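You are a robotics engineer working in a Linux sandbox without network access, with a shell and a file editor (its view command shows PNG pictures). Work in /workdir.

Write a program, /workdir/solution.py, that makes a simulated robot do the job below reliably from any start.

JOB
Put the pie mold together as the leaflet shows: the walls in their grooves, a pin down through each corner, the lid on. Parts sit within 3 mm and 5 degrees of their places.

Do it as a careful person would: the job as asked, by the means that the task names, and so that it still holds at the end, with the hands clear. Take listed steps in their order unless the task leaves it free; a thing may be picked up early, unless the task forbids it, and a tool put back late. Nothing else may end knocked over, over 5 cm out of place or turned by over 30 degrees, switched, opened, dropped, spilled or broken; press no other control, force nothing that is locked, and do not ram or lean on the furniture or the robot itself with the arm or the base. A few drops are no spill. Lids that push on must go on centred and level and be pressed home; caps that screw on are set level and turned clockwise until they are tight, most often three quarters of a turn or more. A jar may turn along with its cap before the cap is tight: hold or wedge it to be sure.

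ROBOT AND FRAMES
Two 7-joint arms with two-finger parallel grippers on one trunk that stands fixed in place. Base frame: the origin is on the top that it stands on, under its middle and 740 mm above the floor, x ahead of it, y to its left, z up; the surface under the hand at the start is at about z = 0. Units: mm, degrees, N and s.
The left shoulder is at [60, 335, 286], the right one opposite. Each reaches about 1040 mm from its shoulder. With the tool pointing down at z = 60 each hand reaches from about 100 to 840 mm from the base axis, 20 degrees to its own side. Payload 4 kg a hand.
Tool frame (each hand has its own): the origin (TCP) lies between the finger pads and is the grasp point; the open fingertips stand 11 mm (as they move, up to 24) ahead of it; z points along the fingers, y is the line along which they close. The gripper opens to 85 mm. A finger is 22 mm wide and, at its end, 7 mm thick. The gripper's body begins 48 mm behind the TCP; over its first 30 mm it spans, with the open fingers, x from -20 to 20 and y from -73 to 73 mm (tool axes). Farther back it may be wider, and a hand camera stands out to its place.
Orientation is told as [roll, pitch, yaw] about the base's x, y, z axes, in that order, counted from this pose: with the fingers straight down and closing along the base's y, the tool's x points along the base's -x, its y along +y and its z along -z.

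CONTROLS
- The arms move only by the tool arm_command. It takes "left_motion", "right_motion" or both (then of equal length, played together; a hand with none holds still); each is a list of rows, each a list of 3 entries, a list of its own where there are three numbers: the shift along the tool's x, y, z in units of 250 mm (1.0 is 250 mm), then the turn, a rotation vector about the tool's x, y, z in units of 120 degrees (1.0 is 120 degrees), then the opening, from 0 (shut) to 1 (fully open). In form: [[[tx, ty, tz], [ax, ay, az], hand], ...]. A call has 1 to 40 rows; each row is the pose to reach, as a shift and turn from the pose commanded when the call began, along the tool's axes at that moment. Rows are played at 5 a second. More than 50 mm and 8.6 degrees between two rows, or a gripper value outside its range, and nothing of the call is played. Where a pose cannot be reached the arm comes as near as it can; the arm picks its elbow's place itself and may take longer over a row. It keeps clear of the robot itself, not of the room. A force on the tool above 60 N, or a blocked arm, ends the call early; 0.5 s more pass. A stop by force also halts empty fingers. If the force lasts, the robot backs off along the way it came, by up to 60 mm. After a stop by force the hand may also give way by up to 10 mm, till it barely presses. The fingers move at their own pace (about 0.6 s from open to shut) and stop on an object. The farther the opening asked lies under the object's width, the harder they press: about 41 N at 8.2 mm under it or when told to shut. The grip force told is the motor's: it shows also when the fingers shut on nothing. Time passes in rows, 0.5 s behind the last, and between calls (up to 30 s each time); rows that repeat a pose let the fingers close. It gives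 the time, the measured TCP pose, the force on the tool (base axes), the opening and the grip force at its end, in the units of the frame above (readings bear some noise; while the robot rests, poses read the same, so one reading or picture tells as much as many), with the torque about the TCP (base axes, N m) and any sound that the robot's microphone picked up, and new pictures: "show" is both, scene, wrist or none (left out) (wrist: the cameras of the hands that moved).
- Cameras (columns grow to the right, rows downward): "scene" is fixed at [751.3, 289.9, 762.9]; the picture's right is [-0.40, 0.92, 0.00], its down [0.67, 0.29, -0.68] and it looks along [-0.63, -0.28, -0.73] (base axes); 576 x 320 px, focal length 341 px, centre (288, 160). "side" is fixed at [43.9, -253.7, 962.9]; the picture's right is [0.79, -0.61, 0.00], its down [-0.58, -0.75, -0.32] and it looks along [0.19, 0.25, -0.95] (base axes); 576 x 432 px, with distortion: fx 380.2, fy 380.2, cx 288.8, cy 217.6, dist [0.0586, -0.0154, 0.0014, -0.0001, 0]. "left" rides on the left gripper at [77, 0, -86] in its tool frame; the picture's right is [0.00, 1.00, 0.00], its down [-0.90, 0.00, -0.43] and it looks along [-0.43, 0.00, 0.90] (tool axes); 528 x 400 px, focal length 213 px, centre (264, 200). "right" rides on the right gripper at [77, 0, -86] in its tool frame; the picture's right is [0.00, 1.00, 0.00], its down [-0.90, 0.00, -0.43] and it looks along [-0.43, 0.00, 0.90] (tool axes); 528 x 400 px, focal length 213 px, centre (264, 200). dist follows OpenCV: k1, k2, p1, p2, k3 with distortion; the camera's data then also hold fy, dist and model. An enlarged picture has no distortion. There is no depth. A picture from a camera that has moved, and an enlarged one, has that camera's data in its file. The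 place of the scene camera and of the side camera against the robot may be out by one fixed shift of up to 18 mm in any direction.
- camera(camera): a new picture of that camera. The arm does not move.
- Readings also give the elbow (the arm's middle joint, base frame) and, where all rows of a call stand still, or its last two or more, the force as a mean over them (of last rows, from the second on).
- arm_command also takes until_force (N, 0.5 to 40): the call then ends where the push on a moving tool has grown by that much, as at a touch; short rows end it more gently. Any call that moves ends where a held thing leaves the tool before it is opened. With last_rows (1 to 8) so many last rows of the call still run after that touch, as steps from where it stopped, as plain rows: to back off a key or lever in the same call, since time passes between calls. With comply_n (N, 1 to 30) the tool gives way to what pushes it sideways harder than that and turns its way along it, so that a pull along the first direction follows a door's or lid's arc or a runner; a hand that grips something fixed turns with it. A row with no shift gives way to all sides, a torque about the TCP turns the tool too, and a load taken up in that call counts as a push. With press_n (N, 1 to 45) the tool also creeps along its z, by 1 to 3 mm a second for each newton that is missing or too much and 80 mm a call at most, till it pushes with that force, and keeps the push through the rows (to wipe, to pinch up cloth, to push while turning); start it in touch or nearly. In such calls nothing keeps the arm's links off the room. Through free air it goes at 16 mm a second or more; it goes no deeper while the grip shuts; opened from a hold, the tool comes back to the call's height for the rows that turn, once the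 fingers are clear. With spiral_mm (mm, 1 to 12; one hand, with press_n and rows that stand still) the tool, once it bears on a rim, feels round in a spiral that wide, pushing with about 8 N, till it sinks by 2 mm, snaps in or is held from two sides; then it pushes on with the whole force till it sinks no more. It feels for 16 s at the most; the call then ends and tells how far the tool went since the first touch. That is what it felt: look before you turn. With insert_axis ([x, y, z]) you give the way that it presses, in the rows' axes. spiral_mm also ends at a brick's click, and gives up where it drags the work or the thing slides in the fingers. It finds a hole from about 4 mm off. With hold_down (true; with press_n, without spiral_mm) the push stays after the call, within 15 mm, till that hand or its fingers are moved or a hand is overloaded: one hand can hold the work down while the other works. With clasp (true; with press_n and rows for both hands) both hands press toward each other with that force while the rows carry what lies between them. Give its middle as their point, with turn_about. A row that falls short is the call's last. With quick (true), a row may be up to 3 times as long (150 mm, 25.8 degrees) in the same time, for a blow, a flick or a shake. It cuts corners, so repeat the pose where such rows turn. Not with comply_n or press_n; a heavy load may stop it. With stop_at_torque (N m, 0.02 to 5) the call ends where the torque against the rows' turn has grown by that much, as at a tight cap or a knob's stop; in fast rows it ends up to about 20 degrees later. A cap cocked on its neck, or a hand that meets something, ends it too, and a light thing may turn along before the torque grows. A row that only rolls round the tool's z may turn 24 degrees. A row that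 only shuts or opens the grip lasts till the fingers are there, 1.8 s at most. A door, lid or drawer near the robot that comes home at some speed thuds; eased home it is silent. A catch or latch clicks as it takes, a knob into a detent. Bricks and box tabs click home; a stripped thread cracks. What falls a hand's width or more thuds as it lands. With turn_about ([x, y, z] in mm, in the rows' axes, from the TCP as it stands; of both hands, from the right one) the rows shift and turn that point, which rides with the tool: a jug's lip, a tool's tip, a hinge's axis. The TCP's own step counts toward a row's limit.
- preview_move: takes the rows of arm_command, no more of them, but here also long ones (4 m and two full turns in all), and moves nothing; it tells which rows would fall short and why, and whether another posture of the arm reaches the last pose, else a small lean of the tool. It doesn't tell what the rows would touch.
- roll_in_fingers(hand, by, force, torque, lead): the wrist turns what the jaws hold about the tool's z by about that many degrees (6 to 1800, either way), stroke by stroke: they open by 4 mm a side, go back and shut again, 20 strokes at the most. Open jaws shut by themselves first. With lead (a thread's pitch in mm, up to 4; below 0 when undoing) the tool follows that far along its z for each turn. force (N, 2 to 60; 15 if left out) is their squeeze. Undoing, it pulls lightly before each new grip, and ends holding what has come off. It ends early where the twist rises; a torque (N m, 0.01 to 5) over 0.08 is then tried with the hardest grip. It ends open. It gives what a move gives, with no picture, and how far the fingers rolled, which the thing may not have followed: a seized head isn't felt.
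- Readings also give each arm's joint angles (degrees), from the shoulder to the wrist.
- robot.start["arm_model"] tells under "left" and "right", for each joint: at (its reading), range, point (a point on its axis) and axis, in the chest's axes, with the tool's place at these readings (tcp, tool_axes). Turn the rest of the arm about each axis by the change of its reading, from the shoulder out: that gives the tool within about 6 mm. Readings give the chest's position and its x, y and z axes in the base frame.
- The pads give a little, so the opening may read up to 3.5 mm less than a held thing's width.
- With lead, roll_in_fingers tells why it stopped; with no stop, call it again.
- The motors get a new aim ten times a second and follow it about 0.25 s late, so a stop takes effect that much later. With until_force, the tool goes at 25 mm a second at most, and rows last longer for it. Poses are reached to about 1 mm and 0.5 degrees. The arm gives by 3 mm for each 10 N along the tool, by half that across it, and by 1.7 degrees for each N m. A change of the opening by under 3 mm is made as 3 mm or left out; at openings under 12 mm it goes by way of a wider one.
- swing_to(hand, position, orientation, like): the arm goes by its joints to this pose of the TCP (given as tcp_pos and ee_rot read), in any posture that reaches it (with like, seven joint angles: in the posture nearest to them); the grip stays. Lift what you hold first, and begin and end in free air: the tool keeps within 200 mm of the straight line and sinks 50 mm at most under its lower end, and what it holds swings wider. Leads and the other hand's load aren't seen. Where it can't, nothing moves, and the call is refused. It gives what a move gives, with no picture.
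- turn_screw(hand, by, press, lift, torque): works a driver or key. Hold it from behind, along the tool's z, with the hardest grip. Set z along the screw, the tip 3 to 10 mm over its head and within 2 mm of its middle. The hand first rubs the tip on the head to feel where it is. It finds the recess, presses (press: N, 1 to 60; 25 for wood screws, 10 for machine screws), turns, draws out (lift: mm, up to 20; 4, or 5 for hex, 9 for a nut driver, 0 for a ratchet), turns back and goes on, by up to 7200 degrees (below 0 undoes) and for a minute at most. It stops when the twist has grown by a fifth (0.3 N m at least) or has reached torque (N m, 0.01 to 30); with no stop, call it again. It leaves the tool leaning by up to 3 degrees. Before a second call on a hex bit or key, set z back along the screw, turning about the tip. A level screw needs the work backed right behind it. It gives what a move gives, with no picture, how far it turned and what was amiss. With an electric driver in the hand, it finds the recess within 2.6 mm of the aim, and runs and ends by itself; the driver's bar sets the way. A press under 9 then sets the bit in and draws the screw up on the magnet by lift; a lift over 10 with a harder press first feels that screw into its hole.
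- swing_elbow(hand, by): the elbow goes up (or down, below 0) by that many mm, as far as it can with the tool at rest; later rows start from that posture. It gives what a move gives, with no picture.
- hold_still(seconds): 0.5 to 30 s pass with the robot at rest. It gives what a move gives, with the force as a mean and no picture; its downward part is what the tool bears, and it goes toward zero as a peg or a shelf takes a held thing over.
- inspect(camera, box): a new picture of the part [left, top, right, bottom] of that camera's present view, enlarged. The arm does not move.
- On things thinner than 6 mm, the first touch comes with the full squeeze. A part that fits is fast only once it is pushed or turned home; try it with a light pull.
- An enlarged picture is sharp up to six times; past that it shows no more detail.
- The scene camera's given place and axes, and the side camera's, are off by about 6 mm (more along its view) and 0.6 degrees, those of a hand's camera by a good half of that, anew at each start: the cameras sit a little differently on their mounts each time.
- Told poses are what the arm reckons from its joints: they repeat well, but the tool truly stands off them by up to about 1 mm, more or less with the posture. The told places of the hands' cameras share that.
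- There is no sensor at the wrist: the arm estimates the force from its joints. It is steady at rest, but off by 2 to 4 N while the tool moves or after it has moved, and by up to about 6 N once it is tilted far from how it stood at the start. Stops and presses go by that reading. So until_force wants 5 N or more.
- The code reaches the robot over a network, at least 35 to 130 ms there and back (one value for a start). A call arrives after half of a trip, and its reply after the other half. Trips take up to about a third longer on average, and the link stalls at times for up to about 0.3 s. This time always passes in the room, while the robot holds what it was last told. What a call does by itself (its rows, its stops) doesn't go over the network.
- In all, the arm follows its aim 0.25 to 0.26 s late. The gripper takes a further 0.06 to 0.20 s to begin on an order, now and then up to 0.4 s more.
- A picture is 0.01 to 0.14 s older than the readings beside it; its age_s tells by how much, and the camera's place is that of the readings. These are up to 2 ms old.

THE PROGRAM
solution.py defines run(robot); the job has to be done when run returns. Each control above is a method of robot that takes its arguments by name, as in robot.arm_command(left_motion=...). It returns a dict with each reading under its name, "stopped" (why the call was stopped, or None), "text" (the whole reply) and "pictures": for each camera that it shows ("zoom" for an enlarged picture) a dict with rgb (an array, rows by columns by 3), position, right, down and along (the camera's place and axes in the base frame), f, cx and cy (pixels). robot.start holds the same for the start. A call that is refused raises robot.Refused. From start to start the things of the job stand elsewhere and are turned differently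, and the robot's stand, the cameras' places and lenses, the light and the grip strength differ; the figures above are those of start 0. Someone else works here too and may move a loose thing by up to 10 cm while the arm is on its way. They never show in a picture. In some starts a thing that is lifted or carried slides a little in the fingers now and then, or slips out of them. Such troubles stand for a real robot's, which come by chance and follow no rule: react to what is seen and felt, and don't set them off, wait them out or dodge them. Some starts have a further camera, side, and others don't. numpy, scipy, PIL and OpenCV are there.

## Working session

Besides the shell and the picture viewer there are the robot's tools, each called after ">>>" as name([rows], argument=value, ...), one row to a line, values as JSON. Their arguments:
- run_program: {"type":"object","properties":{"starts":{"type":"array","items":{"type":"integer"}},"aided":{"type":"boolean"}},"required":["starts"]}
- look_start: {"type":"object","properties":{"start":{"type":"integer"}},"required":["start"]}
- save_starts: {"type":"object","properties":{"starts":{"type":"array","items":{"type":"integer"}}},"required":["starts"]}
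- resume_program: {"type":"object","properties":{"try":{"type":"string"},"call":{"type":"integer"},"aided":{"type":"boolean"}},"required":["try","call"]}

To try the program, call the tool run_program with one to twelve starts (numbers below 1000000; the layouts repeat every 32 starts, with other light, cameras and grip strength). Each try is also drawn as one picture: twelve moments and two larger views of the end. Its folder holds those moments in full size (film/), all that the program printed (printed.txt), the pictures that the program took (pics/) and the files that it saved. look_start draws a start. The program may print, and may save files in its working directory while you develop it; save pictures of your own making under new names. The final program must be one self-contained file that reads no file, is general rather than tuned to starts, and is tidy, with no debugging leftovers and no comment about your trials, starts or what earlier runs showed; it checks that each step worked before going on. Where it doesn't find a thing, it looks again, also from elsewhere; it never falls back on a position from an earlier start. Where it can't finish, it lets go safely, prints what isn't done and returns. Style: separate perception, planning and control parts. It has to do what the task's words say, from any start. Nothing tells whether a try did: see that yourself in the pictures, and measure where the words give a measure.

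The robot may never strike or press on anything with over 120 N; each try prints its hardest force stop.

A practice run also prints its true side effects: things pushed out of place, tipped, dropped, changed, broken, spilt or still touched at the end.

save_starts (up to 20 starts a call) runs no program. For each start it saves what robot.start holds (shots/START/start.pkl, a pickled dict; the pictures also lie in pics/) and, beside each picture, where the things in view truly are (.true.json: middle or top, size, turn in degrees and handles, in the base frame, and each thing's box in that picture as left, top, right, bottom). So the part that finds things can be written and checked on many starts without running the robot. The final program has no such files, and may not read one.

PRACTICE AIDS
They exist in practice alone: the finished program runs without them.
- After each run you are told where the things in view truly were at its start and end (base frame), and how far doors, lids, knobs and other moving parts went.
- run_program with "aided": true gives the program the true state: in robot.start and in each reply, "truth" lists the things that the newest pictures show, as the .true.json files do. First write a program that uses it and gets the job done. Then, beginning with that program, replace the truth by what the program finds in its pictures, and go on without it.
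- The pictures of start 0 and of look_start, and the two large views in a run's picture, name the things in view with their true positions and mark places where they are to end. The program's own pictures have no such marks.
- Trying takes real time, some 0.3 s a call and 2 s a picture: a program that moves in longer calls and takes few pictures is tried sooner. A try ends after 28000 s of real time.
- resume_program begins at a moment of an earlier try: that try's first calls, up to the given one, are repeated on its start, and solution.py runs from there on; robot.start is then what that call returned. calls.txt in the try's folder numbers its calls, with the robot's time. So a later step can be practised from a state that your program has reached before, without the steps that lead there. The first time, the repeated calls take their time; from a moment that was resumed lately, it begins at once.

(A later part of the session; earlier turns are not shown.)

```bash
cd /workdir; cat src/55_plan.py src/20_parts.py
```

```text
# ======================================================================================
# Planning: grasps, viewpoints and routes
# ======================================================================================

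CRUISE = 108.0
REGRASP = 15.0


def tool_down(position=(0, 0, 0), yaw=0.0, pitch=0.0):
    return pose(position, turn(Z, yaw) @ turn(Y, pitch) @ TOOL_DOWN)


def straight(start, goal, step=45.0, spin_step=8.0):
    """Poses from start (left out) to goal, close enough together for rows."""
    twist = twist_between(start, goal)
    count = int(max(1, np.ceil(np.linalg.norm(twist[:3]) / step), np.ceil(np.linalg.norm(twist[3:]) / spin_step)))
    return [twisted(start, twist * (i + 1) / count) for i in range(count)]


class Room:
    """The things above a floor that a hand and its load have to keep clear of, and the tool poses at which a step has failed."""

    def __init__(self, bodies, failed=(), floor=-np.inf):
        points = np.vstack([body.cloud for body in bodies])
        self.points, self.failed = points[points[:, 2] > floor], failed

    def clearance(self, tools, opening, load=None):
        """The least clearance over the tool's poses; load is a body in the tool's frame."""
        riders = [Body(hand_shape(round(opening)), np.eye(4))] + ([load] if load else [])
        return min(Body(rider.shape, tool @ rider.pose).clearance(self.points) for tool in tools for rider in riders)

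    def distrust(self, tool):
        """What it costs to try a pose once more."""
        return 4 * sum((np.array(gap(tool, failed)) < (8, 6)).all() for failed in self.failed)


def lowest(tool, opening, load=None):
    """The height of the lowest point of a hand and its load."""
    riders = [Body(hand_shape(round(opening)), np.eye(4))] + ([load] if load else [])
    return min(apply(tool @ rider.pose, rider.shape.skeleton)[:, 2].min() for rider in riders)


def crowding(clearance):
    """What it costs to come this near to something."""
    return np.inf if clearance < 1.5 else 40 / clearance ** 1.3


class Grasp:
    """Where the tool stands in a part's frame, how wide the part is there, and how far the fingers open."""

    def __init__(self, pads, approach, closing, depth, width, opening, cost=0.0, lean=0.0, flat=False):
        """pads is the point between the pads, depth how far the fingertips reach past it.

        With lean the hand comes in that much askew, and the part leans over to it as the fingers shut.
        A flat grasp serves only to lay a part down elsewhere or to pass it to the other hand.
        """
        axes = np.stack([np.cross(closing, approach), closing, approach], 1)
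        self.tool, self.pads = pose(pads + (depth - fingertip(width)) * approach, axes), pose((fingertip(width) - depth) * Z)
        self.entry = self.tool @ self.pads @ pose(axes=turn(X, lean)) @ inverse(self.pads)
        self.width, self.opening, self.cost, self.flat = width, opening, cost, flat
        self.release = min(width + 16, FULL_OPENING)

    def clamped(self, load):
        """A load's pose in the tool's frame once the pads have centred it and, unless it is round, lined it up."""
        planned = inverse(self.tool)
        twist = twist_between(self.pads, load.pose @ self.tool @ self.pads) * [1, 0, 1, 0, 1, load.shape is LID]
        return twisted_about(planned, twist, self.pads[:3, 3])


def top_grasps(offsets, pitches=(0,), leans=(0,)):
    """Grasps of a wall by its upper edge."""
    return [Grasp(np.array([offset, 0, WALL_HEIGHT - 14]), turn(Y, pitch) @ -Z, side * Y, 15, WALL_THICKNESS, opening,
                  abs(offset) / 25 + abs(pitch) / 20 + abs(lean) / 5 + (34 - opening) / 30, lean)
            for offset, pitch, lean, side, opening in itertools.product(offsets, pitches, leans, (1, -1), (34, 22))]


def flat_grasps(wall):
    """Grasps of a lying wall by two opposite edges; where it slopes, the hand stays nearly level."""
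    down = -np.sign(wall.pose[2, 1]) * Y
    slope = (90 - wall.lean) * np.sign(wall.pose[2, 1])
    levelled = turn(X, slope - np.clip(slope, -5, 5))
    offsets = (-42, -30, 30, 42) if wall.shape is LONG_WALL else (-16, 0, 16)
    holds = [(np.array([offset, 0, WALL_HEIGHT / 2]), levelled @ down, levelled @ Z, WALL_HEIGHT, 79, abs(offset) / 25) for offset in offsets]
    if wall.shape is SHORT_WALL:
        holds += [(height * Z, down, X, 2 * SHORT_WALL.half_plate, FULL_OPENING, abs(height - 26) / 20) for height in (26, 18)]
    return [Grasp(pads, turn(closing, pitch) @ approach, side * closing, depth, width, opening, cost + abs(pitch) / 6 + 7 - depth, flat=True)
            for pads, approach, closing, width, opening, cost in holds
            for side, pitch, depth in itertools.product((1, -1), (0, -12, 12, -22, 22), (7, 3.5))]


def head_grasp(closing, pitch, depth, opening, cost):
    """A grasp of a pin by its head. The hand leans only to its camera's side, so that the point stays in view."""
    return Grasp(PIN_HEAD_MIDDLE * Z, turn(closing, -pitch) @ -Z, closing, depth, PIN_HEAD_WIDTH, opening, cost)


def lying_pin_grasps(pin):
    """Slanting grasps by the head; and for tight spots flat ones by the head, by the shaft, or from end to end."""
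    across = unit(np.cross(pin.pose[2, :3], Z))
    down = np.cross(across, Z)
    holds = [(PIN_HEAD_MIDDLE * Z, across, PIN_HEAD_WIDTH, 22, 0)]
    holds += [(height * Z, across, 2 * PIN.rods[0, 2], 14, 1) for height in (14, 25, 36)]
    holds += [(PIN_LENGTH / 2 * Z + offset * across, Z, PIN_LENGTH, 78, 2 + abs(offset) / 3) for offset in (0, -6, 6)]
    return [head_grasp(across, pitch, 1, opening, abs(pitch - 45) / 20 + (34 - opening) / 20) for pitch in (35, 45, 55, 65) for opening in (34, 22)] + [
        Grasp(pads, turn(closing, pitch) @ down, side * closing, 5 - abs(pitch) / 6, width, opening, cost + abs(pitch) / 20, flat=True)
        for pads, closing, width, opening, cost in holds for side in (1, -1) for pitch in (0, -12, 12, -25, 25)]


def grasps(part):
    """The ways to take a part as it stands or lies."""
    if part.shape in WALLS and part.lean > 45:
        return flat_grasps(part)
    if part.shape is LONG_WALL:
        return top_grasps((0, -25, 25), (0, -20, 20)) + top_grasps((0, -25, 25), leans=(-12, 12))
    if part.shape is SHORT_WALL:
        return top_grasps((0,), (0, -11, 11, -20, 20)) + top_grasps((0,), (0, -11, 11), (-12, 12, -21, 21))
    if part.shape is LID:
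        return [Grasp((LID_HEIGHT - 8) * Z, -Z, turn(Z, yaw) @ Y, 10, KNOB_WIDTH, opening, 0.3 * (yaw % 90 != 0) + (50 - opening) / 12)
                for yaw in range(0, 360, 45) for opening in (50, 36)]
    if part.lean < 30:
        return [head_grasp(turn(Z, yaw) @ Y, pitch, 7.5 - pitch / 6, 38, pitch / 8) for yaw in range(0, 360, 30) for pitch in (0, 14)]
    return lying_pin_grasps(part)


def reaching_costs(arm, tools):
    """The strain of coming to each pose, and the postures there. The elbow and the last joint have to keep some slack."""
    joints, strain = arm.chain.postures([*tools, *(shifted(tool, 90 * Z) for tool in tools), *(backed_off(tool, 95) for tool in tools)])
    strain[(joints[:, 3] < 14) | (np.abs(joints[:, 6]) > 166)] = np.inf
    return strain.reshape(3, -1).max(0), joints[:len(tools)]


def picking_cost(tool, grasp, room):
    way = [backed_off(tool, distance) for distance in (0, 20, 45, 90)]
    return grasp.cost + room.distrust(tool) + crowding(min(room.clearance(way, grasp.opening), room.clearance(way[:1], grasp.width) + 1))


def placing_cost(tool, grasp, room):
    return room.distrust(tool) + crowding(room.clearance([tool, shifted(tool, 25 * Z), shifted(tool, 90 * Z)], grasp.release))


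def carrying_cost(part, goal):
    """A pin goes to a near corner rather than across the open mold."""
    return gap(part.pose, goal)[0] / 60 if part.shape is PIN else 0.0


def cheapest(options, dear_cost, most=np.inf):
    """The least of options (cost, ...) once dear_cost, which is never below 0, is added; None if all are barred.

    No more than most options that are not barred are compared.
    """
    best, least = None, np.inf
    for cost, *option in sorted(options, key=lambda option: option[0]):
        if cost >= least or most == 0:
            break
        total = cost + dear_cost(*option)
        most -= int(np.isfinite(total))
        if total < least:
            best, least = option, total
    return None if best is None else (least, *best)


def plan_lifts(part, arms, room):
    """(cost, arm, grasp) for each way to pick the part up."""
    ways = [(picking_cost(part.pose @ grasp.entry, grasp, room), grasp) for grasp in grasps(part)]
    ways = [(cost, grasp) for cost, grasp in ways if np.isfinite(cost)]
    options = []
    for arm in arms if ways else ():
        strains = reaching_costs(arm, [part.pose @ grasp.entry for _, grasp in ways])[0]
        options += [(cost + strain + 0.7 * arm.parked, arm, grasp) for (cost, grasp), strain in zip(ways, strains) if np.isfinite(strain)]
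    return options


def plan_transfer(part, lifts, goals, room):
    """The best of the lifts for taking the part to one of the goals in one hand, or None."""
    options = []
    for arm in dict.fromkeys(arm for _, arm, _ in lifts):
        ways = [(cost, grasp, goal) for cost, lifter, grasp in lifts if lifter is arm for goal in goals]
        before = arm.chain.postures([part.pose @ grasp.entry for _, grasp, _ in ways[::len(goals)]])[0]
        strains, after = reaching_costs(arm, [goal @ grasp.tool for _, grasp, goal in ways])
        efforts = strains + np.abs(after - np.repeat(before, len(goals), 0)).max(1) / 200
        options += [(cost + effort + carrying_cost(part, goal), arm, grasp, goal) for (cost, grasp, goal), effort in zip(ways, efforts)]
    best = cheapest(options, lambda arm, grasp, goal: placing_cost(goal @ grasp.tool, grasp, room))
    return best and best[:3]


def plan_delivery(arm, goals, room):
    """The index of the goal that the arm best brings its load to, or None."""
    tools = [goal @ inverse(arm.load.pose) for goal in goals]
    strains, joints = reaching_costs(arm, tools)
    efforts = strains + np.abs(joints - arm.joints).max(1) / 200
    options = [(effort + carrying_cost(arm.carried, goal), index) for index, (effort, goal) in enumerate(zip(efforts, goals))]
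    best = cheapest(options, lambda index: placing_cost(tools[index], arm.grasp, room))


def plan_meeting(shape, giver, hold, taker, goals, room):
    """(cost, the wall's pose, the taker's grasp) for passing on a wall that is held flat, or None."""
    offset = 0 if shape is SHORT_WALL else hold.tool[0, 3] - 52 * np.sign(hold.tool[0, 3])
    giving_hand = Room([Body(hand_shape(round(FULL_OPENING)), hold.tool)])
    takes = [(take.cost + crowding(giving_hand.clearance([take.tool], take.opening)), take) for take in top_grasps([offset])]
    if np.isinf([cost for cost, _ in takes]).all():
        return None
    meetings, options = [], []
    for x, bearing in itertools.product((270, 340), (-25, 0, 25)):
        away = turn(Z, bearing) @ (-giver.side * Y)
        up, facing = unit(away + Z), unit(away - Z) * np.sign(hold.tool[1, 2])
        meetings.append(pose((x, 0, 190), np.stack([np.cross(facing, up), facing, up], 1)))
    giving = reaching_costs(giver, [meeting @ hold.tool for meeting in meetings])[0]
    for cost, take in takes:
        cost += min(reaching_costs(taker, [goal @ take.tool for goal in goals])[0].min(), 5.0)
        taking = reaching_costs(taker, [backed_off(meeting @ take.tool, 40) for meeting in meetings])[0]
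        options += [(cost + strain, meeting, take) for strain, meeting in zip(giving + taking, meetings)]

    def crowded(meeting, take):
        return crowding(room.clearance([backed_off(meeting @ grasp.tool, back) for grasp in (hold, take) for back in (0, 90)], 60) - 10)

    return cheapest(options, crowded)


def plan_pick(part, goals, arms, room):
    """(cost, arm, grasp) for the start of a part's way to one of the goals, if need be by way of the table; or None."""
    def passing(giver, hold):
        return (plan_meeting(part.shape, giver, hold, arms[giver is arms[0]], goals, room) or [np.inf])[0]

    lifts = plan_lifts(part, arms, room)
    ways = [(cost + REGRASP, arm, grasp) for cost, arm, grasp in lifts]
    if goals:
        ways.append(plan_transfer(part, [lift for lift in lifts if not lift[2].flat], goals, room))
        ways.append(cheapest([lift for lift in lifts if lift[2].flat and part.shape in WALLS], passing, 6))
    return min(filter(None, ways), key=lambda way: way[0], default=None)


def plan_rest(arm, arms, table):
    """A pose for the load on a bare spot of the table, from where it can go on to its place; or None."""
    shape, room = arm.load.shape, Room(table.obstacles())
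    underside = arm.grasp.tool[:3, 2] * [shape is PIN, 1, 0]
    stance = resting(shape, turn(np.cross(Z, underside), 90 * arm.grasp.flat), 0)
    mold = Body(MOLD_ROOM, table.base.pose)
    spots = [Body(shape, pose((x, y, 0), turn(Z, yaw)) @ stance)
             for x in range(130, 560, 20) for y in range(-330, 450, 20) for yaw in range(0, 180, 45)]
    spots = [spot for spot in spots if np.isfinite(table.roughness(spot)) and mold.clearance(spot.cloud, 50) > 30]
    spots += [Body(shape, twisted_about(spot.pose, np.array([0, 0, 0, 0, 0, 180]), spot.centre)) for spot in spots]
    tools = [spot.pose @ inverse(arm.load.pose) for spot in spots]
    strains = reaching_costs(arm, tools)[0] if spots else []
    options = [(strain + np.linalg.norm(spot.centre - mold.centre) / 100 + 40 * table.roughness(spot) ** 0.5, spot, tool)
               for strain, spot, tool in zip(strains, spots, tools)]

    def onward(spot, tool):
        cost = crowding(spot.clearance(room.points) - 10) + placing_cost(tool, arm.grasp, room)
        return cost + (plan_pick(spot, table.goals(shape), arms, room) or [50])[0] if np.isfinite(cost) else cost

    best = cheapest(options, onward, 16)
    return best and best[1].pose


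def pressing_spots(part):
    """Points on top of a part that fingertips may press on without upsetting it."""
    if part.shape is LID:
        return apply(part.pose, [(x, 0, LID_LIP + 2.5) for x in (-45, 45)])
    if part.lean < 35:
        return []
    if part.shape is PIN:
        return apply(part.pose, [PIN_HEAD_MIDDLE * Z, 20 * Z]) + [PIN_HEAD_WIDTH / 2 * Z, 2 * Z]
    return apply(part.pose, [(0, 0, WALL_HEIGHT / 2 + offset) for offset in (0, -14, 14)])


def plan_drag(part, arms, room, table):
    """(cost, arm, tool, shift) for sliding a part, with shut fingers pressed on it, to where it can be taken; or None.

    A pin slides only lengthwise; sideways it would roll out from under the fingers.
    """
    def moved(shift):
        return Body(part.shape, shifted(part.pose, shift))

    def merit(shift):
        passing = min(moved(share * shift).clearance(room.points) for share in (0.2, 0.4, 0.7, 1))
        if passing < min(part.clearance(room.points), 2) - 0.5:
            return np.inf
        return 20 * table.roughness(moved(shift)) + min((lift[0] for lift in plan_lifts(moved(shift), arms, room)), default=np.inf)

    def cramped(arm, tool, shift):
        return crowding(room.clearance([tool, backed_off(tool, 45), backed_off(tool, 90), shifted(tool, shift / 2), shifted(tool, shift)], 0))

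    tools = [backed_off(tool_down(spot, yaw, pitch), fingertip(0))
             for spot in pressing_spots(part) for yaw in range(0, 360, 30) for pitch in (0, -20, 20)]
    bearings = heading(part.pose[:3, 2]) + np.array([0, 180]) if part.shape is PIN else range(0, 360, 30)
    shifts = [length * turn(Z, bearing)[:, 0] for length in (15, 30, 50) for bearing in bearings]
    options = []
    for (cost, shift), arm in itertools.product([(merit(shift), shift) for shift in shifts if tools], arms):
        for strain, tool in zip(reaching_costs(arm, tools)[0], tools) if np.isfinite(cost) else ():
            askew = angle_between(tool[:3, 2], -Z) / 10 + np.linalg.norm((tool @ pose(fingertip(0) * Z))[:2, 3] - part.centre[:2]) / 15
            options.append((cost + strain + askew + room.distrust(tool), arm, tool, shift))
    return cheapest(options, cramped, 12)


def plan_viewpoint(arm, eyes, points, room):
    """A tool pose that has the camera at one of the eyes (the earlier the better), seeing the points; or None."""
    turns = [tool_down(yaw=yaw, pitch=pitch) for yaw in range(0, 360, 30) for pitch in (-15, 0, 15)]
    tools = [shifted(tool, eye - (tool @ arm.camera)[:3, 3]) for eye in eyes for tool in turns]
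    joints, strains = arm.chain.postures(tools)
    options = []
    for index, (tool, posture, strain) in enumerate(zip(tools, joints, strains)):
        pixels = arm.pixels(tool, points)[0] / arm.frame
        seen = ((pixels > 0.02) & (pixels < [0.98, 0.57])).all(1).mean()
        effort = 0 if arm.parked else np.abs(posture - arm.joints).max() / 100
        options.append((strain + effort + 8 * (1 - seen) + 0.6 * (index // len(turns)), tool))
    best = cheapest(options, lambda tool: crowding(room.clearance([tool], FULL_OPENING) - 15))


def lean_and_yaw(tool):
    """A tool's orientation as the shortest lean from straight down (a rotation vector) and a yaw."""
    lean = unit(np.cross(-Z, tool[:3, 2])) * angle_between(-Z, tool[:3, 2])
    upright = Rotation.from_rotvec(-lean, degrees=True).as_matrix() @ tool[:3, :3] @ TOOL_DOWN
    return lean, heading(upright[:, 0])


def cruise(start, goal, stops, extra_turn, floor, opening, load):
    """A path over the stops (x, y) with everything above floor: up, across while turning, and down."""
    (lean_a, yaw_a), (lean_b, yaw_b) = lean_and_yaw(start), lean_and_yaw(goal)
    spin = (yaw_b - yaw_a + 180) % 360 - 180
    spin -= extra_turn * 360 * np.sign(spin)
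    corners = np.array([start[:2, 3], *stops, goal[:2, 3]])
    covered = np.concatenate([[0], np.cumsum(np.linalg.norm(np.diff(corners, axis=0), axis=1) + 1e-6)])
    count = int(max(covered[-1] / 40, abs(start[2, 3] - goal[2, 3]) / 40, (abs(spin) + np.linalg.norm(lean_b - lean_a)) / 7.5)) + 1
    path = [start]
    for share in np.linspace(0, 1, count + 1):
        axes = Rotation.from_rotvec(lean_a + share * (lean_b - lean_a), degrees=True).as_matrix() @ turn(Z, yaw_a + share * spin) @ TOOL_DOWN
        place = [np.interp(share * covered[-1], covered, column) for column in corners.T]
        tool = pose([*place, start[2, 3] + share * (goal[2, 3] - start[2, 3])], axes)
        tool = shifted(tool, max(0, floor - lowest(tool, opening, load)) * Z)
        path += straight(path[-1], tool) if sum(gap(path[-1], tool)) > 0.5 else []
    return path[1:] + straight(path[-1], goal)


def plan_routes(arm, goal, room):
    """Paths from where the arm is to the goal that are clear and keep its joints easy, the best first."""
    middle = (arm.aim[:2, 3] + goal[:2, 3]) / 2
    detours = [[], [middle + 90 * unit(middle - arm.chain.root[:2])], [(290, 0)], [(360, 120 * arm.side)]]
    for limit, floor, stops, extra_turn in itertools.product((5, 15), (CRUISE, 190, 290), detours, (0, 1)):
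        path = cruise(arm.aim, goal, stops, extra_turn, floor, arm.opening, arm.load)
        joints, strains = arm.chain.postures([arm.aim, *path])
        smooth = np.abs(np.diff(np.vstack([arm.joints, joints])[:, 6])).max() < 100
        if smooth and strains[1:].max() < max(limit, strains[0], strains[-1]) + 0.5 and np.isfinite(strains[1:]).all():
            high = [tool for tool in path if lowest(tool, arm.opening, arm.load) > CRUISE - 1]
            needed = min(15, *(room.clearance([tool], arm.opening, arm.load) - 1 for tool in high[:1] + high[-1:])) if high else 0
            if not high or room.clearance(high, arm.opening, arm.load) >= needed:
                yield path
# ======================================================================================
# The kit: shapes of the parts, and their places on the base
# ======================================================================================

WALL_HEIGHT, WALL_THICKNESS = 66.0, 2.5
GROOVE_FLOOR, BOARD_TOP = 4.0, 8.0
CORNER = np.array([84.25, 44.25])
PIN_LENGTH, PIN_SHAFT, PIN_HEAD_MIDDLE, PIN_HEAD_WIDTH = 68.0, 50.0, 59.0, 13.5
LID_HEIGHT, LID_LIP, KNOB_WIDTH = 32.0, 7.0, 23.7


def wall_shape(plate, foot, knuckle, knuckle_low, chevrons):
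    """Origin under the middle of the foot, x along the wall, y out of the mold, z up."""
    knuckle_high = knuckle_low + 19.8
    boxes = [(-foot, foot, -5.2, 5.2, 0, 3.1), (-plate, plate, -1.27, 1.27, 3.1, WALL_HEIGHT - 0.25)]
    rods, circles, strokes = [], [], []
    for end in (-1, 1):
        boxes.append((end * (knuckle - 25.7), end * (knuckle - 5.5), 3, 6, knuckle_low + 1.9, knuckle_high - 2.2))
        rods.append((end * knuckle, 8, 5.95, knuckle_low, knuckle_high))
        circles.append((end * knuckle, 8, 3.7, knuckle_high, 1))
    for x in 8.0 * np.arange(-chevrons, chevrons + 1):
        strokes += [((x - 3.4, 1.6, 33.8), (x + 4.4, 1.6, z), Y) for z in (11, 57.5)]
    shape = Shape(boxes, rods, circles, strokes, bevel=0.45)
    shape.half_plate, shape.knuckle_top = plate, np.array([knuckle, 8, knuckle_high])
    return shape


def base_shape():
    boxes = [(-87.5, 87.5, -47.5, 47.5, 0, GROOVE_FLOOR), (-70.2, 70.2, -29.8, 29.8, GROOVE_FLOOR, 8)]
    for side in (-1, 1):
        boxes += [(-87.5, 87.5, side * 42.7, side * 47.5, GROOVE_FLOOR, 8),
                  (side * 82.7, side * 87.5, -42.7, 42.7, GROOVE_FLOOR, 8)]
        boxes += [(side * 70.6, side * 82.7, end * 30.6, end * 42.7, GROOVE_FLOOR, 8) for end in (-1, 1)]
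    return Shape(boxes, bevel=0.8, spacing=4.0)


LONG_WALL = wall_shape(74.1, 69.7, CORNER[0], 26.0, 6)
SHORT_WALL = wall_shape(37.7, 29.7, CORNER[1], 46.2, 1)
BASE = base_shape()
LID = Shape([(-78.2, 78.2, -38.2, 38.2, LID_LIP, 9.5), (-74, 74, -34, 34, 0, LID_LIP)],
            [(0, 0, 6.5, 9.5, 17.9), (0, 0, KNOB_WIDTH / 2, 17.9, LID_HEIGHT)], bevel=0.6, rod_bevels=[(0, 0), (3, 3)])
PIN = Shape([], [(0, 0, 1.95, 4.0, 52), (0, 0, 6.6, 52, 66)], [(0, 0, 5.2, PIN_LENGTH, 1), (0, 0, 5.2, PIN_SHAFT, -1)], spacing=1.2)
PIN.bounds[0, 2] = 0
POINT_OUTLINE = np.array([(0, 0, 0.3), (1.3, 1.45, 6.7), (0.6, 1.9, 6.9), (0, 2, 7.3), (0, 2, 14)])
PIN_POINT = Shape(strokes=[(a * [1, side, 1], b * [1, side, 1], X) for side in (-1, 1) for a, b in zip(POINT_OUTLINE, POINT_OUTLINE[1:])], spacing=0.8)
KNUCKLE_MOUTH, SOCKET_MOUTH = (Shape(circles=[(0, 0, rim, 0, 1), (0, 0, 3.7, 0, 1), (0, 0, 2.6, -1.5, 1)], spacing=1.0) for rim in (5.95, 11))
WALLS = (LONG_WALL, SHORT_WALL)
NAMES = {LONG_WALL: "long wall", SHORT_WALL: "short wall", PIN: "corner pin", LID: "lid"}

SOCKET_DEPTH = 26.0
SOCKET = Shape([], [(0, 0, 11, 0, SOCKET_DEPTH)], spacing=2.5)
LEAFLET = Shape([(-210, 210, -1.5, 1.5, 0, 297)], spacing=8.0)
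EASEL = Shape([(-210, 210, 60, 195, 0, 100), (-210, 210, 110, 195, 100, 190)], spacing=12.0)
BACKDROP = Shape([(-420, 420, 235, 260, 0, 800)], spacing=20.0)


class Place:
    """Where a part belongs, in the frame of the mold's base; it may sit there turned by any of turns."""

    def __init__(self, shape, position, yaw=0.0, turns=(0,)):
        self.shape, self.pose, self.turns = shape, pose(position, turn(Z, yaw)), turns

    @property
    def footing(self):
        """The places that have to be filled before this one."""
        earlier = [place for place in PLACES[:PLACES.index(self)] if place.shape is not self.shape]
        return [place for place in earlier if self.shape is not PIN or place.pose[:2, 3] @ self.pose[:2, 3] > 0]


PLACES = [
    *(Place(LONG_WALL, (0, side * 36.25, GROOVE_FLOOR), 90 - 90 * side) for side in (1, -1)),
    *(Place(SHORT_WALL, (side * 76.25, 0, GROOVE_FLOOR), -90 * side) for side in (1, -1)),
    *(Place(PIN, (*(CORNER * sides), GROOVE_FLOOR + SHORT_WALL.knuckle_top[2] - PIN_SHAFT), turns=range(0, 360, 30))
      for sides in itertools.product((1, -1), repeat=2)),
    Place(LID, (0, 0, GROOVE_FLOOR + WALL_HEIGHT - LID_LIP), turns=(0, 180)),
]
MOLD_ROOM = Shape([(-92, 92, -52, 52, 0, 200)], spacing=8.0)


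def assembly(places):
    """The base with parts in these places, as one shape."""
    boxes, rods = [], []
    for shape, where in [(BASE, np.eye(4)), *((place.shape, place.pose) for place in places)]:
        boxes += list(np.dstack([apply(where, shape.low), apply(where, shape.high)]))
        rods += [(*apply(where, (x, y, 0))[:2], radius, z0 + where[2, 3], z1 + where[2, 3]) for x, y, radius, z0, z1 in shape.rods]
    return Shape(boxes, rods, bevel=0.6, spacing=4.0)


# ======================================================================================
# The robot's own shapes
# ======================================================================================

FULL_OPENING, WRIST_BACK = 85.0, 309.5
ARM_FOOT = Shape([], [(0, 0, 57, 0, 200), (0, 0, 66, 200, 340)], spacing=15.0)
TRUNK = Shape([(-40, 70, -30, 30, 0, 130)], [(0, 0, 52, 0, 130), (-10, 0, 32, 130, 900)], spacing=15.0)


def open_fingers():
    """The lines that the hand's camera sees on the open fingers, in the tool frame."""
    lines = [((10.4, 44.6, -24), (10.4, 44.6, 7)), ((10.4, 49.75, -24), (10.4, 49.75, 7)), ((-12.2, 43.3, -15), (-12.2, 43.3, 4)),
             ((-5.6, 43.3, 12.5), (4.4, 43.3, 12.5)), *3 * [((10.4, 45.2, z), (10.4, 49.2, z)) for z in (-25.85, 8.55)]]
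    return Shape(strokes=[(*(np.array(line) * [1, side, 1]), X) for line in lines for side in (1, -1)], spacing=1.0)


OPEN_FINGERS = open_fingers()


def fingertip(opening):
    """How far ahead of the TCP the fingers end; they swing forward as they shut."""
    return -32.7 + np.sqrt(57.15 ** 2 - (opening / 2 - 5) ** 2)


@functools.lru_cache(maxsize=None)
def hand_shape(opening):
    """Fingers, linkage, palm, cameras and wrist in the tool frame."""
    inner, tip = opening / 2, fingertip(opening)
    boxes = [(-20, 20, -42, 42, -95, -48), (-54, -26, -18, 18, -122, -78),
             (38, 101, -22, 22, -128, -97), (88, 101, -22, 22, -97, -80), (36, 86, -44, 44, -181, -122)]
    for side in (-1, 1):
        boxes += [(-11, 11, side * inner, side * (inner + 7), tip - 37.5, tip),
                  (-9, 9, side * (inner + 7), side * (inner + 13.5), tip - 37.5, tip - 6),
                  (-19.5, 19.5, side * 0.85 * inner, side * (inner + 31), tip - 52, tip - 37.5),
                  (-19.5, 19.5, side * max(inner - 25, 0), side * (0.55 * inner + 50), tip - 70, tip - 52),
                  (-14, 14, side * 20, side * (0.25 * inner + 63), -92, tip - 70)]
    return Shape(boxes, [(0, 0, 39, -260, -95), (0, 0, 50, -WRIST_BACK - 45, -260)], spacing=7.0)
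```

```bash
cd /workdir; cat dev/L; W=190 dev/L 148 | grep -E "fit|set down|SETBACK|DROP|drag|mold|stopped|sit " | cut -c1-190 | head -120
```

```text
#!/bin/bash
# L start [from] [to]  : compact log
d=$(ls -d /workdir/runs/*_start$1 | tail -1)
grep -vE "travel|snap|load held|stopped" $d/log.txt | awk -v a=${2:-0} -v b=${3:-99999} '$1>=a && $1<=b' | sed -E 's/ +/ /g; s/\[ /[/g; s/ \]/]/g; s/^ ?([0-9]+) [0-9]+/\1/' | cut -c1-${W:-170}
59 search mold [(np.float64(0.5648355146393711), array([251.23, 99.97, 4.37]))]
59 fit long 0.56 [384.8 249.2 41.2] yaw=-90.4 lean=0.4 <[-0.2 0.2 0.2] 1 t0> left 1.2
83 mold 0.42 base 0.00 [251.9 99.3 2.8] yaw=93.0 lean=0.1 <[-0.1 -0.7 -1.2] 0 t0>
91 mold 0.54 base 0.00 [251.6 100.4 3.2] yaw=92.8 lean=0.1 <[-0.4 0.4 -0.8] -0 t0>
105 mold 0.54 base 0.00 [251.6 100.4 3.2] yaw=92.7 lean=0.1 <[-0.4 0.4 -0.8] -0 t0>
123 fit long 0.43 [293.3 375.8 41.1] yaw=0.5 lean=2.9 <[-1.7 6.8 0.1] -180 t0> right 5.0
154 mold 0.58 base 0.00 [252.2 100. 4.2] yaw=92.8 lean=0.4 <[0.2 0. 0.2] -0 t0>
162 mold 0.62 base 0.00 [252.2 99.9 4.4] yaw=92.7 lean=0.3 <[0.2 -0.1 0.4] -0 t0>
176 mold 0.65 base 0.00 [252.4 99.9 4.3] yaw=92.5 lean=0.3 <[0.4 -0.1 0.3] -0 t0>
195 fit short 0.52 [194.9 -283.1 32.1] yaw=-2.7 lean=1.0 <[-0.1 -0.1 -0.9] 0 t0> left 3.1
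220 mold 0.62 base 0.00 [251.7 100.1 3.6] yaw=93.1 lean=0.2 <[-0.3 0.1 -0.4] 0 t0>
228 mold 0.66 base 0.00 [251.8 100.1 4.1] yaw=93.0 lean=0.2 <[-0.2 0.1 0.1] 0 t0>
236 mold 0.70 base 0.00 [251.8 100.1 4.4] yaw=93.0 lean=0.2 <[-0.2 0.1 0.4] -0 t0>
241 mold 0.69 base 0.00 [251.9 100.1 4.5] yaw=93.0 lean=0.3 <[-0.1 0.1 0.5] 0 t0>
249 mold 0.71 base 0.00 [251.9 100. 4.7] yaw=92.8 lean=0.4 <[-0.1 -0. 0.7] -0 t0>
263 mold 0.69 base 0.00 [251.9 99.8 4.7] yaw=92.7 lean=0.4 <[-0.1 -0.2 0.7] -0 t0>
281 fit short 0.61 [112.9 -165.6 33.2] yaw=-82.2 lean=0.9 <[-0.1 0.4 0.2] 1 t0> left 5.6
307 mold 0.67 base 0.00 [251.1 99.5 3.8] yaw=92.7 lean=0.6 <[-0.9 -0.5 -0.2] -0 t0>
315 mold 0.67 base 0.00 [251.2 99.6 3.3] yaw=92.9 lean=0.6 <[-0.8 -0.4 -0.7] -0 t0>
323 mold 0.67 base 0.00 [251.6 99.7 3.7] yaw=92.9 lean=0.5 <[-0.4 -0.3 -0.3] -0 t0>
331 mold 0.67 base 0.00 [251.5 99.9 4.1] yaw=93.0 lean=0.5 <[-0.5 -0.1 0.1] -0 t0>
339 mold 0.66 base 0.00 [251.7 100.8 4.5] yaw=93.0 lean=0.4 <[-0.3 0.8 0.5] 0 t0>
353 mold 0.66 base 0.00 [252. 100.3 4.2] yaw=92.9 lean=0.4 <[-0. 0.3 0.2] -0 t0>
372 fit pin 0.77 [290. 240.9 42.1] yaw=-0.0 lean=1.9 <[-1. -0.1 0.1] 0 t2> left 5.5
402 mold 0.52 base 0.00 [251.4 100.9 3.8] yaw=92.7 lean=0.3 <[-0.6 0.9 -0.2] -0 t0>
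430 fit pin 0.74 [275. -77.5 42.2] yaw=-0.1 lean=2.9 <[-1. 1.5 0.2] 0 t2> left 6.4
452 DROP pin left [304.3 15.3 198.4]
508 search mold [(np.float64(0.564430123256276), array([250.75, 99.13, 44.4]))]
517 fit pin 0.80 [211.3 -78.3 42.1] yaw=0.2 lean=1.4 <[0.3 0.7 0.1] 0 t2> left 6.6
546 mold 0.66 base 0.00 [252.6 100.7 5.5] yaw=92.8 lean=0.1 <[0.6 0.7 1.5] -0 t0>
572 fit pin 0.79 [225.8 239.7 42.2] yaw=-0.1 lean=1.7 <[-0.2 -0.3 0.2] 0 t2> right 6.8
603 mold 0.75 base 0.00 [251.8 99.6 5.1] yaw=93.0 lean=0.0 <[-0.2 -0.4 1.1] 0 t0>
628 fit pin 0.86 [342.5 4.7 10.8] yaw=162.5 lean=93.7 <[-1.5 0.7 3.8] 0 t90> right 9.7
651 DROP pin right [374.5 -6.7 136.5]
707 search mold [(np.float64(0.5923996529155511), array([251.05, 99.7 , 44.02]))]
724 fit pin 1.00 [290.8 16.9 11.6] yaw=-157.4 lean=98.6 <[0.8 -0.1 -0.4] 0 t101> right 21.0
756 mold 0.13 base 0.00 [250.4 98.8 4.] yaw=96.8 lean=0.2 <[-1.6 -1.2 0.] 4 t0>
756 SETBACK the mold is not where it was 
811 search mold [(np.float64(0.2142547386562558), array([209.01, 88.17, 44.99]))]
999 fit long 0.66 [281.9 127.1 15.7] yaw=-70.3 lean=93.7 <[-0.1 0.1 -0.3] -0 t94> right 6.7
1041 set down at [366. 110. 0.] -90.00000000000003
1054 fit pin 0.88 [220.5 -5.4 5.6] yaw=-144.7 lean=87.1 <[1.5 0.6 -1.4] 0 t90> left 19.2
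1126 search mold [(np.float64(0.3853723493234008), array([252.09, 100.25, 2.85]))]
1166 search mold [(np.float64(0.14661477330193526), array([341.92, 125.44, 2.75]))]
1192 fit long 0.62 [201.1 78. 9.4] yaw=110.0 lean=90.0 <[0.1 -0. -0.6] -0 t90> right 14.5
1229 set down at [126. -90. 0.] -90.00000000000003
1242 fit short 0.71 [157.8 198. 8.5] yaw=109.9 lean=85.3 <[-1.2 1. -14.5] -0 t85> right 20.7
1261 SETBACK a short wall is not where it seemed 
1316 search mold [(np.float64(0.5194418549144227), array([251.97, 99.93, 4.67]))]
1332 fit short 0.62 [172.4 163.3 9.6] yaw=67.2 lean=88.9 <[-0.6 0.3 -0.4] 0 t89> left 28.7
1372 set down at [286. -170. 0.] -90.00000000000003
1385 fit pin 0.65 [129.3 -6.7 42.1] yaw=0.0 lean=0.7 <[-3.7 0.3 -7.9] 0 t1> left 200.0
1394 SETBACK a corner pin cannot be taken 
1448 search mold [(np.float64(0.5057628852503631), array([251.63, 99.85, 3.63]))]
1457 fit pin 0.67 [127. -9.2 42.6] yaw=-0.7 lean=5.3 <[-6. -2.2 -7.4] 0 t1> left 200.0
1465 SETBACK a corner pin cannot be taken 
1519 search mold [(np.float64(0.5311296896986789), array([250.78, 99.98, 4.32]))]
1527 fit pin 0.60 [130.8 -5.7 48.9] yaw=0.1 lean=2.4 <[-2.2 1.3 -1.1] 0 t1> left 31.8
1568 fit short 0.70 [167.5 21.3 33.3] yaw=-146.5 lean=0.3 <[0.5 0.3 0.3] 0 t0> left 15.8
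1589 set down at [154. 90. 0.] 89.99999999999999
1601 fit long 0.55 [370.3 109.7 33.6] yaw=-89.8 lean=0.4 <[-0.7 0.7 0.6] 0 t0> left 1.2
1628 mold 0.45 base 0.00 [252. 99.2 3.] yaw=93.0 lean=0.2 <[0. -0.8 -1.] 0 t0>
1636 mold 0.54 base 0.00 [251.6 99.5 3.] yaw=92.9 lean=0.1 <[-0.4 -0.5 -1.] -0 t0>
1650 mold 0.54 base 0.00 [251.8 100.3 3.5] yaw=92.8 lean=0.1 <[-0.2 0.3 -0.5] -0 t0>
1669 fit long 0.63 [129.1 -90. 32.2] yaw=-89.9 lean=0.6 <[0.1 0. -0.8] 0 t0> left 3.6
1697 mold 0.54 base 0.00 [252.5 100.7 4.5] yaw=92.6 lean=0.2 <[0.5 0.7 0.5] -0 t0>
1705 mold 0.59 base 0.00 [252.5 100.4 3.9] yaw=93.1 lean=0.3 <[0.5 0.4 -0.1] 0 t0>
1719 mold 0.60 base 0.00 [252. 100.3 4.5] yaw=92.9 lean=0.2 <[0. 0.3 0.5] -0 t0>
1740 fit short 0.43 [150.2 89.6 32.9] yaw=90.1 lean=0.1 <[0.2 0.6 -0.1] 0 t0> right 3.8
1767 mold 0.74 base 0.00 [251.6 99.6 3.8] yaw=93.0 lean=0.5 <[-0.4 -0.4 -0.2] 0 t0>
1775 mold 0.74 base 0.00 [251.9 99.7 4.2] yaw=93.0 lean=0.3 <[-0.1 -0.3 0.2] -0 t0>
1783 mold 0.74 base 0.00 [251.7 99.5 4.4] yaw=93.0 lean=0.4 <[-0.3 -0.5 0.4] 0 t0>
1791 mold 0.74 base 0.00 [251.3 99.8 4.6] yaw=93.0 lean=0.5 <[-0.7 -0.2 0.6] -0 t0>
1799 mold 0.74 base 0.00 [251.8 100.2 4.8] yaw=93.1 lean=0.4 <[-0.2 0.2 0.8] 0 t0>
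1813 mold 0.75 base 0.00 [251.7 100. 4.5] yaw=93.0 lean=0.4 <[-0.3 0. 0.5] -0 t0>
1834 fit short 0.58 [313.6 -172.3 26.2] yaw=-78.5 lean=82.6 <[0.6 0.7 0.2] 1 t84> left 29.5
1855 set down at [97. 90. 14.] -90.00000000000003
1866 fit short 0.43 [130.1 89.7 9.9] yaw=-90.0 lean=89.8 <[1.1 0.7 1.9] -0 t85> right 3.9
1919 mold 0.65 base 0.00 [251.4 100. 5.] yaw=93.1 lean=0.2 <[-0.6 0. 1.] 0 t0>
1927 mold 0.67 base 0.00 [251.5 100.3 4.7] yaw=93.0 lean=0.3 <[-0.5 0.3 0.7] 0 t0>
1935 mold 0.71 base 0.00 [251.8 99.8 5.3] yaw=93.1 lean=0.2 <[-0.2 -0.2 1.3] 0 t0>
1943 mold 0.68 base 0.00 [252.7 100.4 3.8] yaw=93.1 lean=0.3 <[0.7 0.4 -0.2] 0 t0>
1953 mold 0.64 base 0.00 [251.8 99.9 4.3] yaw=92.9 lean=0.8 <[-0.2 -0.1 0.3] -0 t0>
1967 mold 0.18 base 0.00 [252.7 100.3 3.5] yaw=92.9 lean=0.3 <[0.7 0.3 -0.5] -0 t0>
1967 SETBACK the mold is not where it was 
2022 search mold [(np.float64(0.30773890774826196), array([252.06, 100.12, 34.88]))]
2107 search mold [(np.float64(0.12019539446134035), array([312.04, -97.6 , 5.62]))]
2134 set down at [130. -46. 0.] 180.0
2149 fit short 0.73 [248. 181.9 37.4] yaw=3.1 lean=0.1 <[0. 0.9 0.4] 0 t0> left 16.1
2171 set down at [126. 90. 0.] -90.00000000000003
2182 fit long 0.65 [319.3 104.2 9.3] yaw=-86.3 lean=89.6 <[0.3 0.2 -0.7] -0 t90> left 17.9
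2222 set down at [386. 70. 0.] -90.00000000000003
2226 DROP long right [368. 18.7 202.2]
2282 search mold [(np.float64(0.09468892303684034), array([308.52, 259.95, 6.46]))]
2299 fit long 0.54 [347.9 29.2 11.7] yaw=-148.1 lean=88.6 <[-0.1 0.2 -0.3] -0 t89> left 6.4
2343 set down at [354. 110. 0.] 89.99999999999999
2356 fit long 0.59 [190.7 98.6 9.7] yaw=97.0 lean=89.6 <[0.7 0.6 -0.3] -0 t90> right 200.0
2366 drag long 0.71 [190.7 98.5 9.8] yaw=97.1 lean=90.2 <[0.7 0.5 -0.2] 0 t90> right [-0. -50. 0.] [191. 99. 38.] [0. 0. -1.]
2375 fit long 0.71 [190.7 48.5 9.8] yaw=97.1 lean=90.2 <[-1.3 -12.5 -0.2] 0 t90> right 16.4
2418 mold 0.46 base 0.00 [251. 100.8 1.] yaw=93.1 lean=0.2 <[-1. 0.8 -3.] 0 t0>
2424 mold 0.56 base 0.00 [251.9 100.2 3.3] yaw=92.9 lean=0.1 <[-0.1 0.2 -0.7] -0 t0>
2438 mold 0.57 base 0.00 [252. 100. 4.1] yaw=92.7 lean=0.1 <[0. 0. 0.1] -0 t0>
2455 fit long 0.43 [349.7 110.6 33.5] yaw=90.0 lean=0.3 <[-0.3 0.6 0.5] 0 t0> left 2.0
2482 mold 0.54 base 0.00 [252.9 99.6 4.6] yaw=92.9 lean=0.1 <[0.9 -0.4 0.6] -0 t0>
2490 mold 0.57 base 0.00 [252.8 100. 4.7] yaw=92.7 lean=0.2 <[0.8 -0. 0.7] -0 t0>
2504 mold 0.58 base 0.00 [252.2 100.1 4.7] yaw=92.7 lean=0.1 <[0.2 0.1 0.7] -0 t0>
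```

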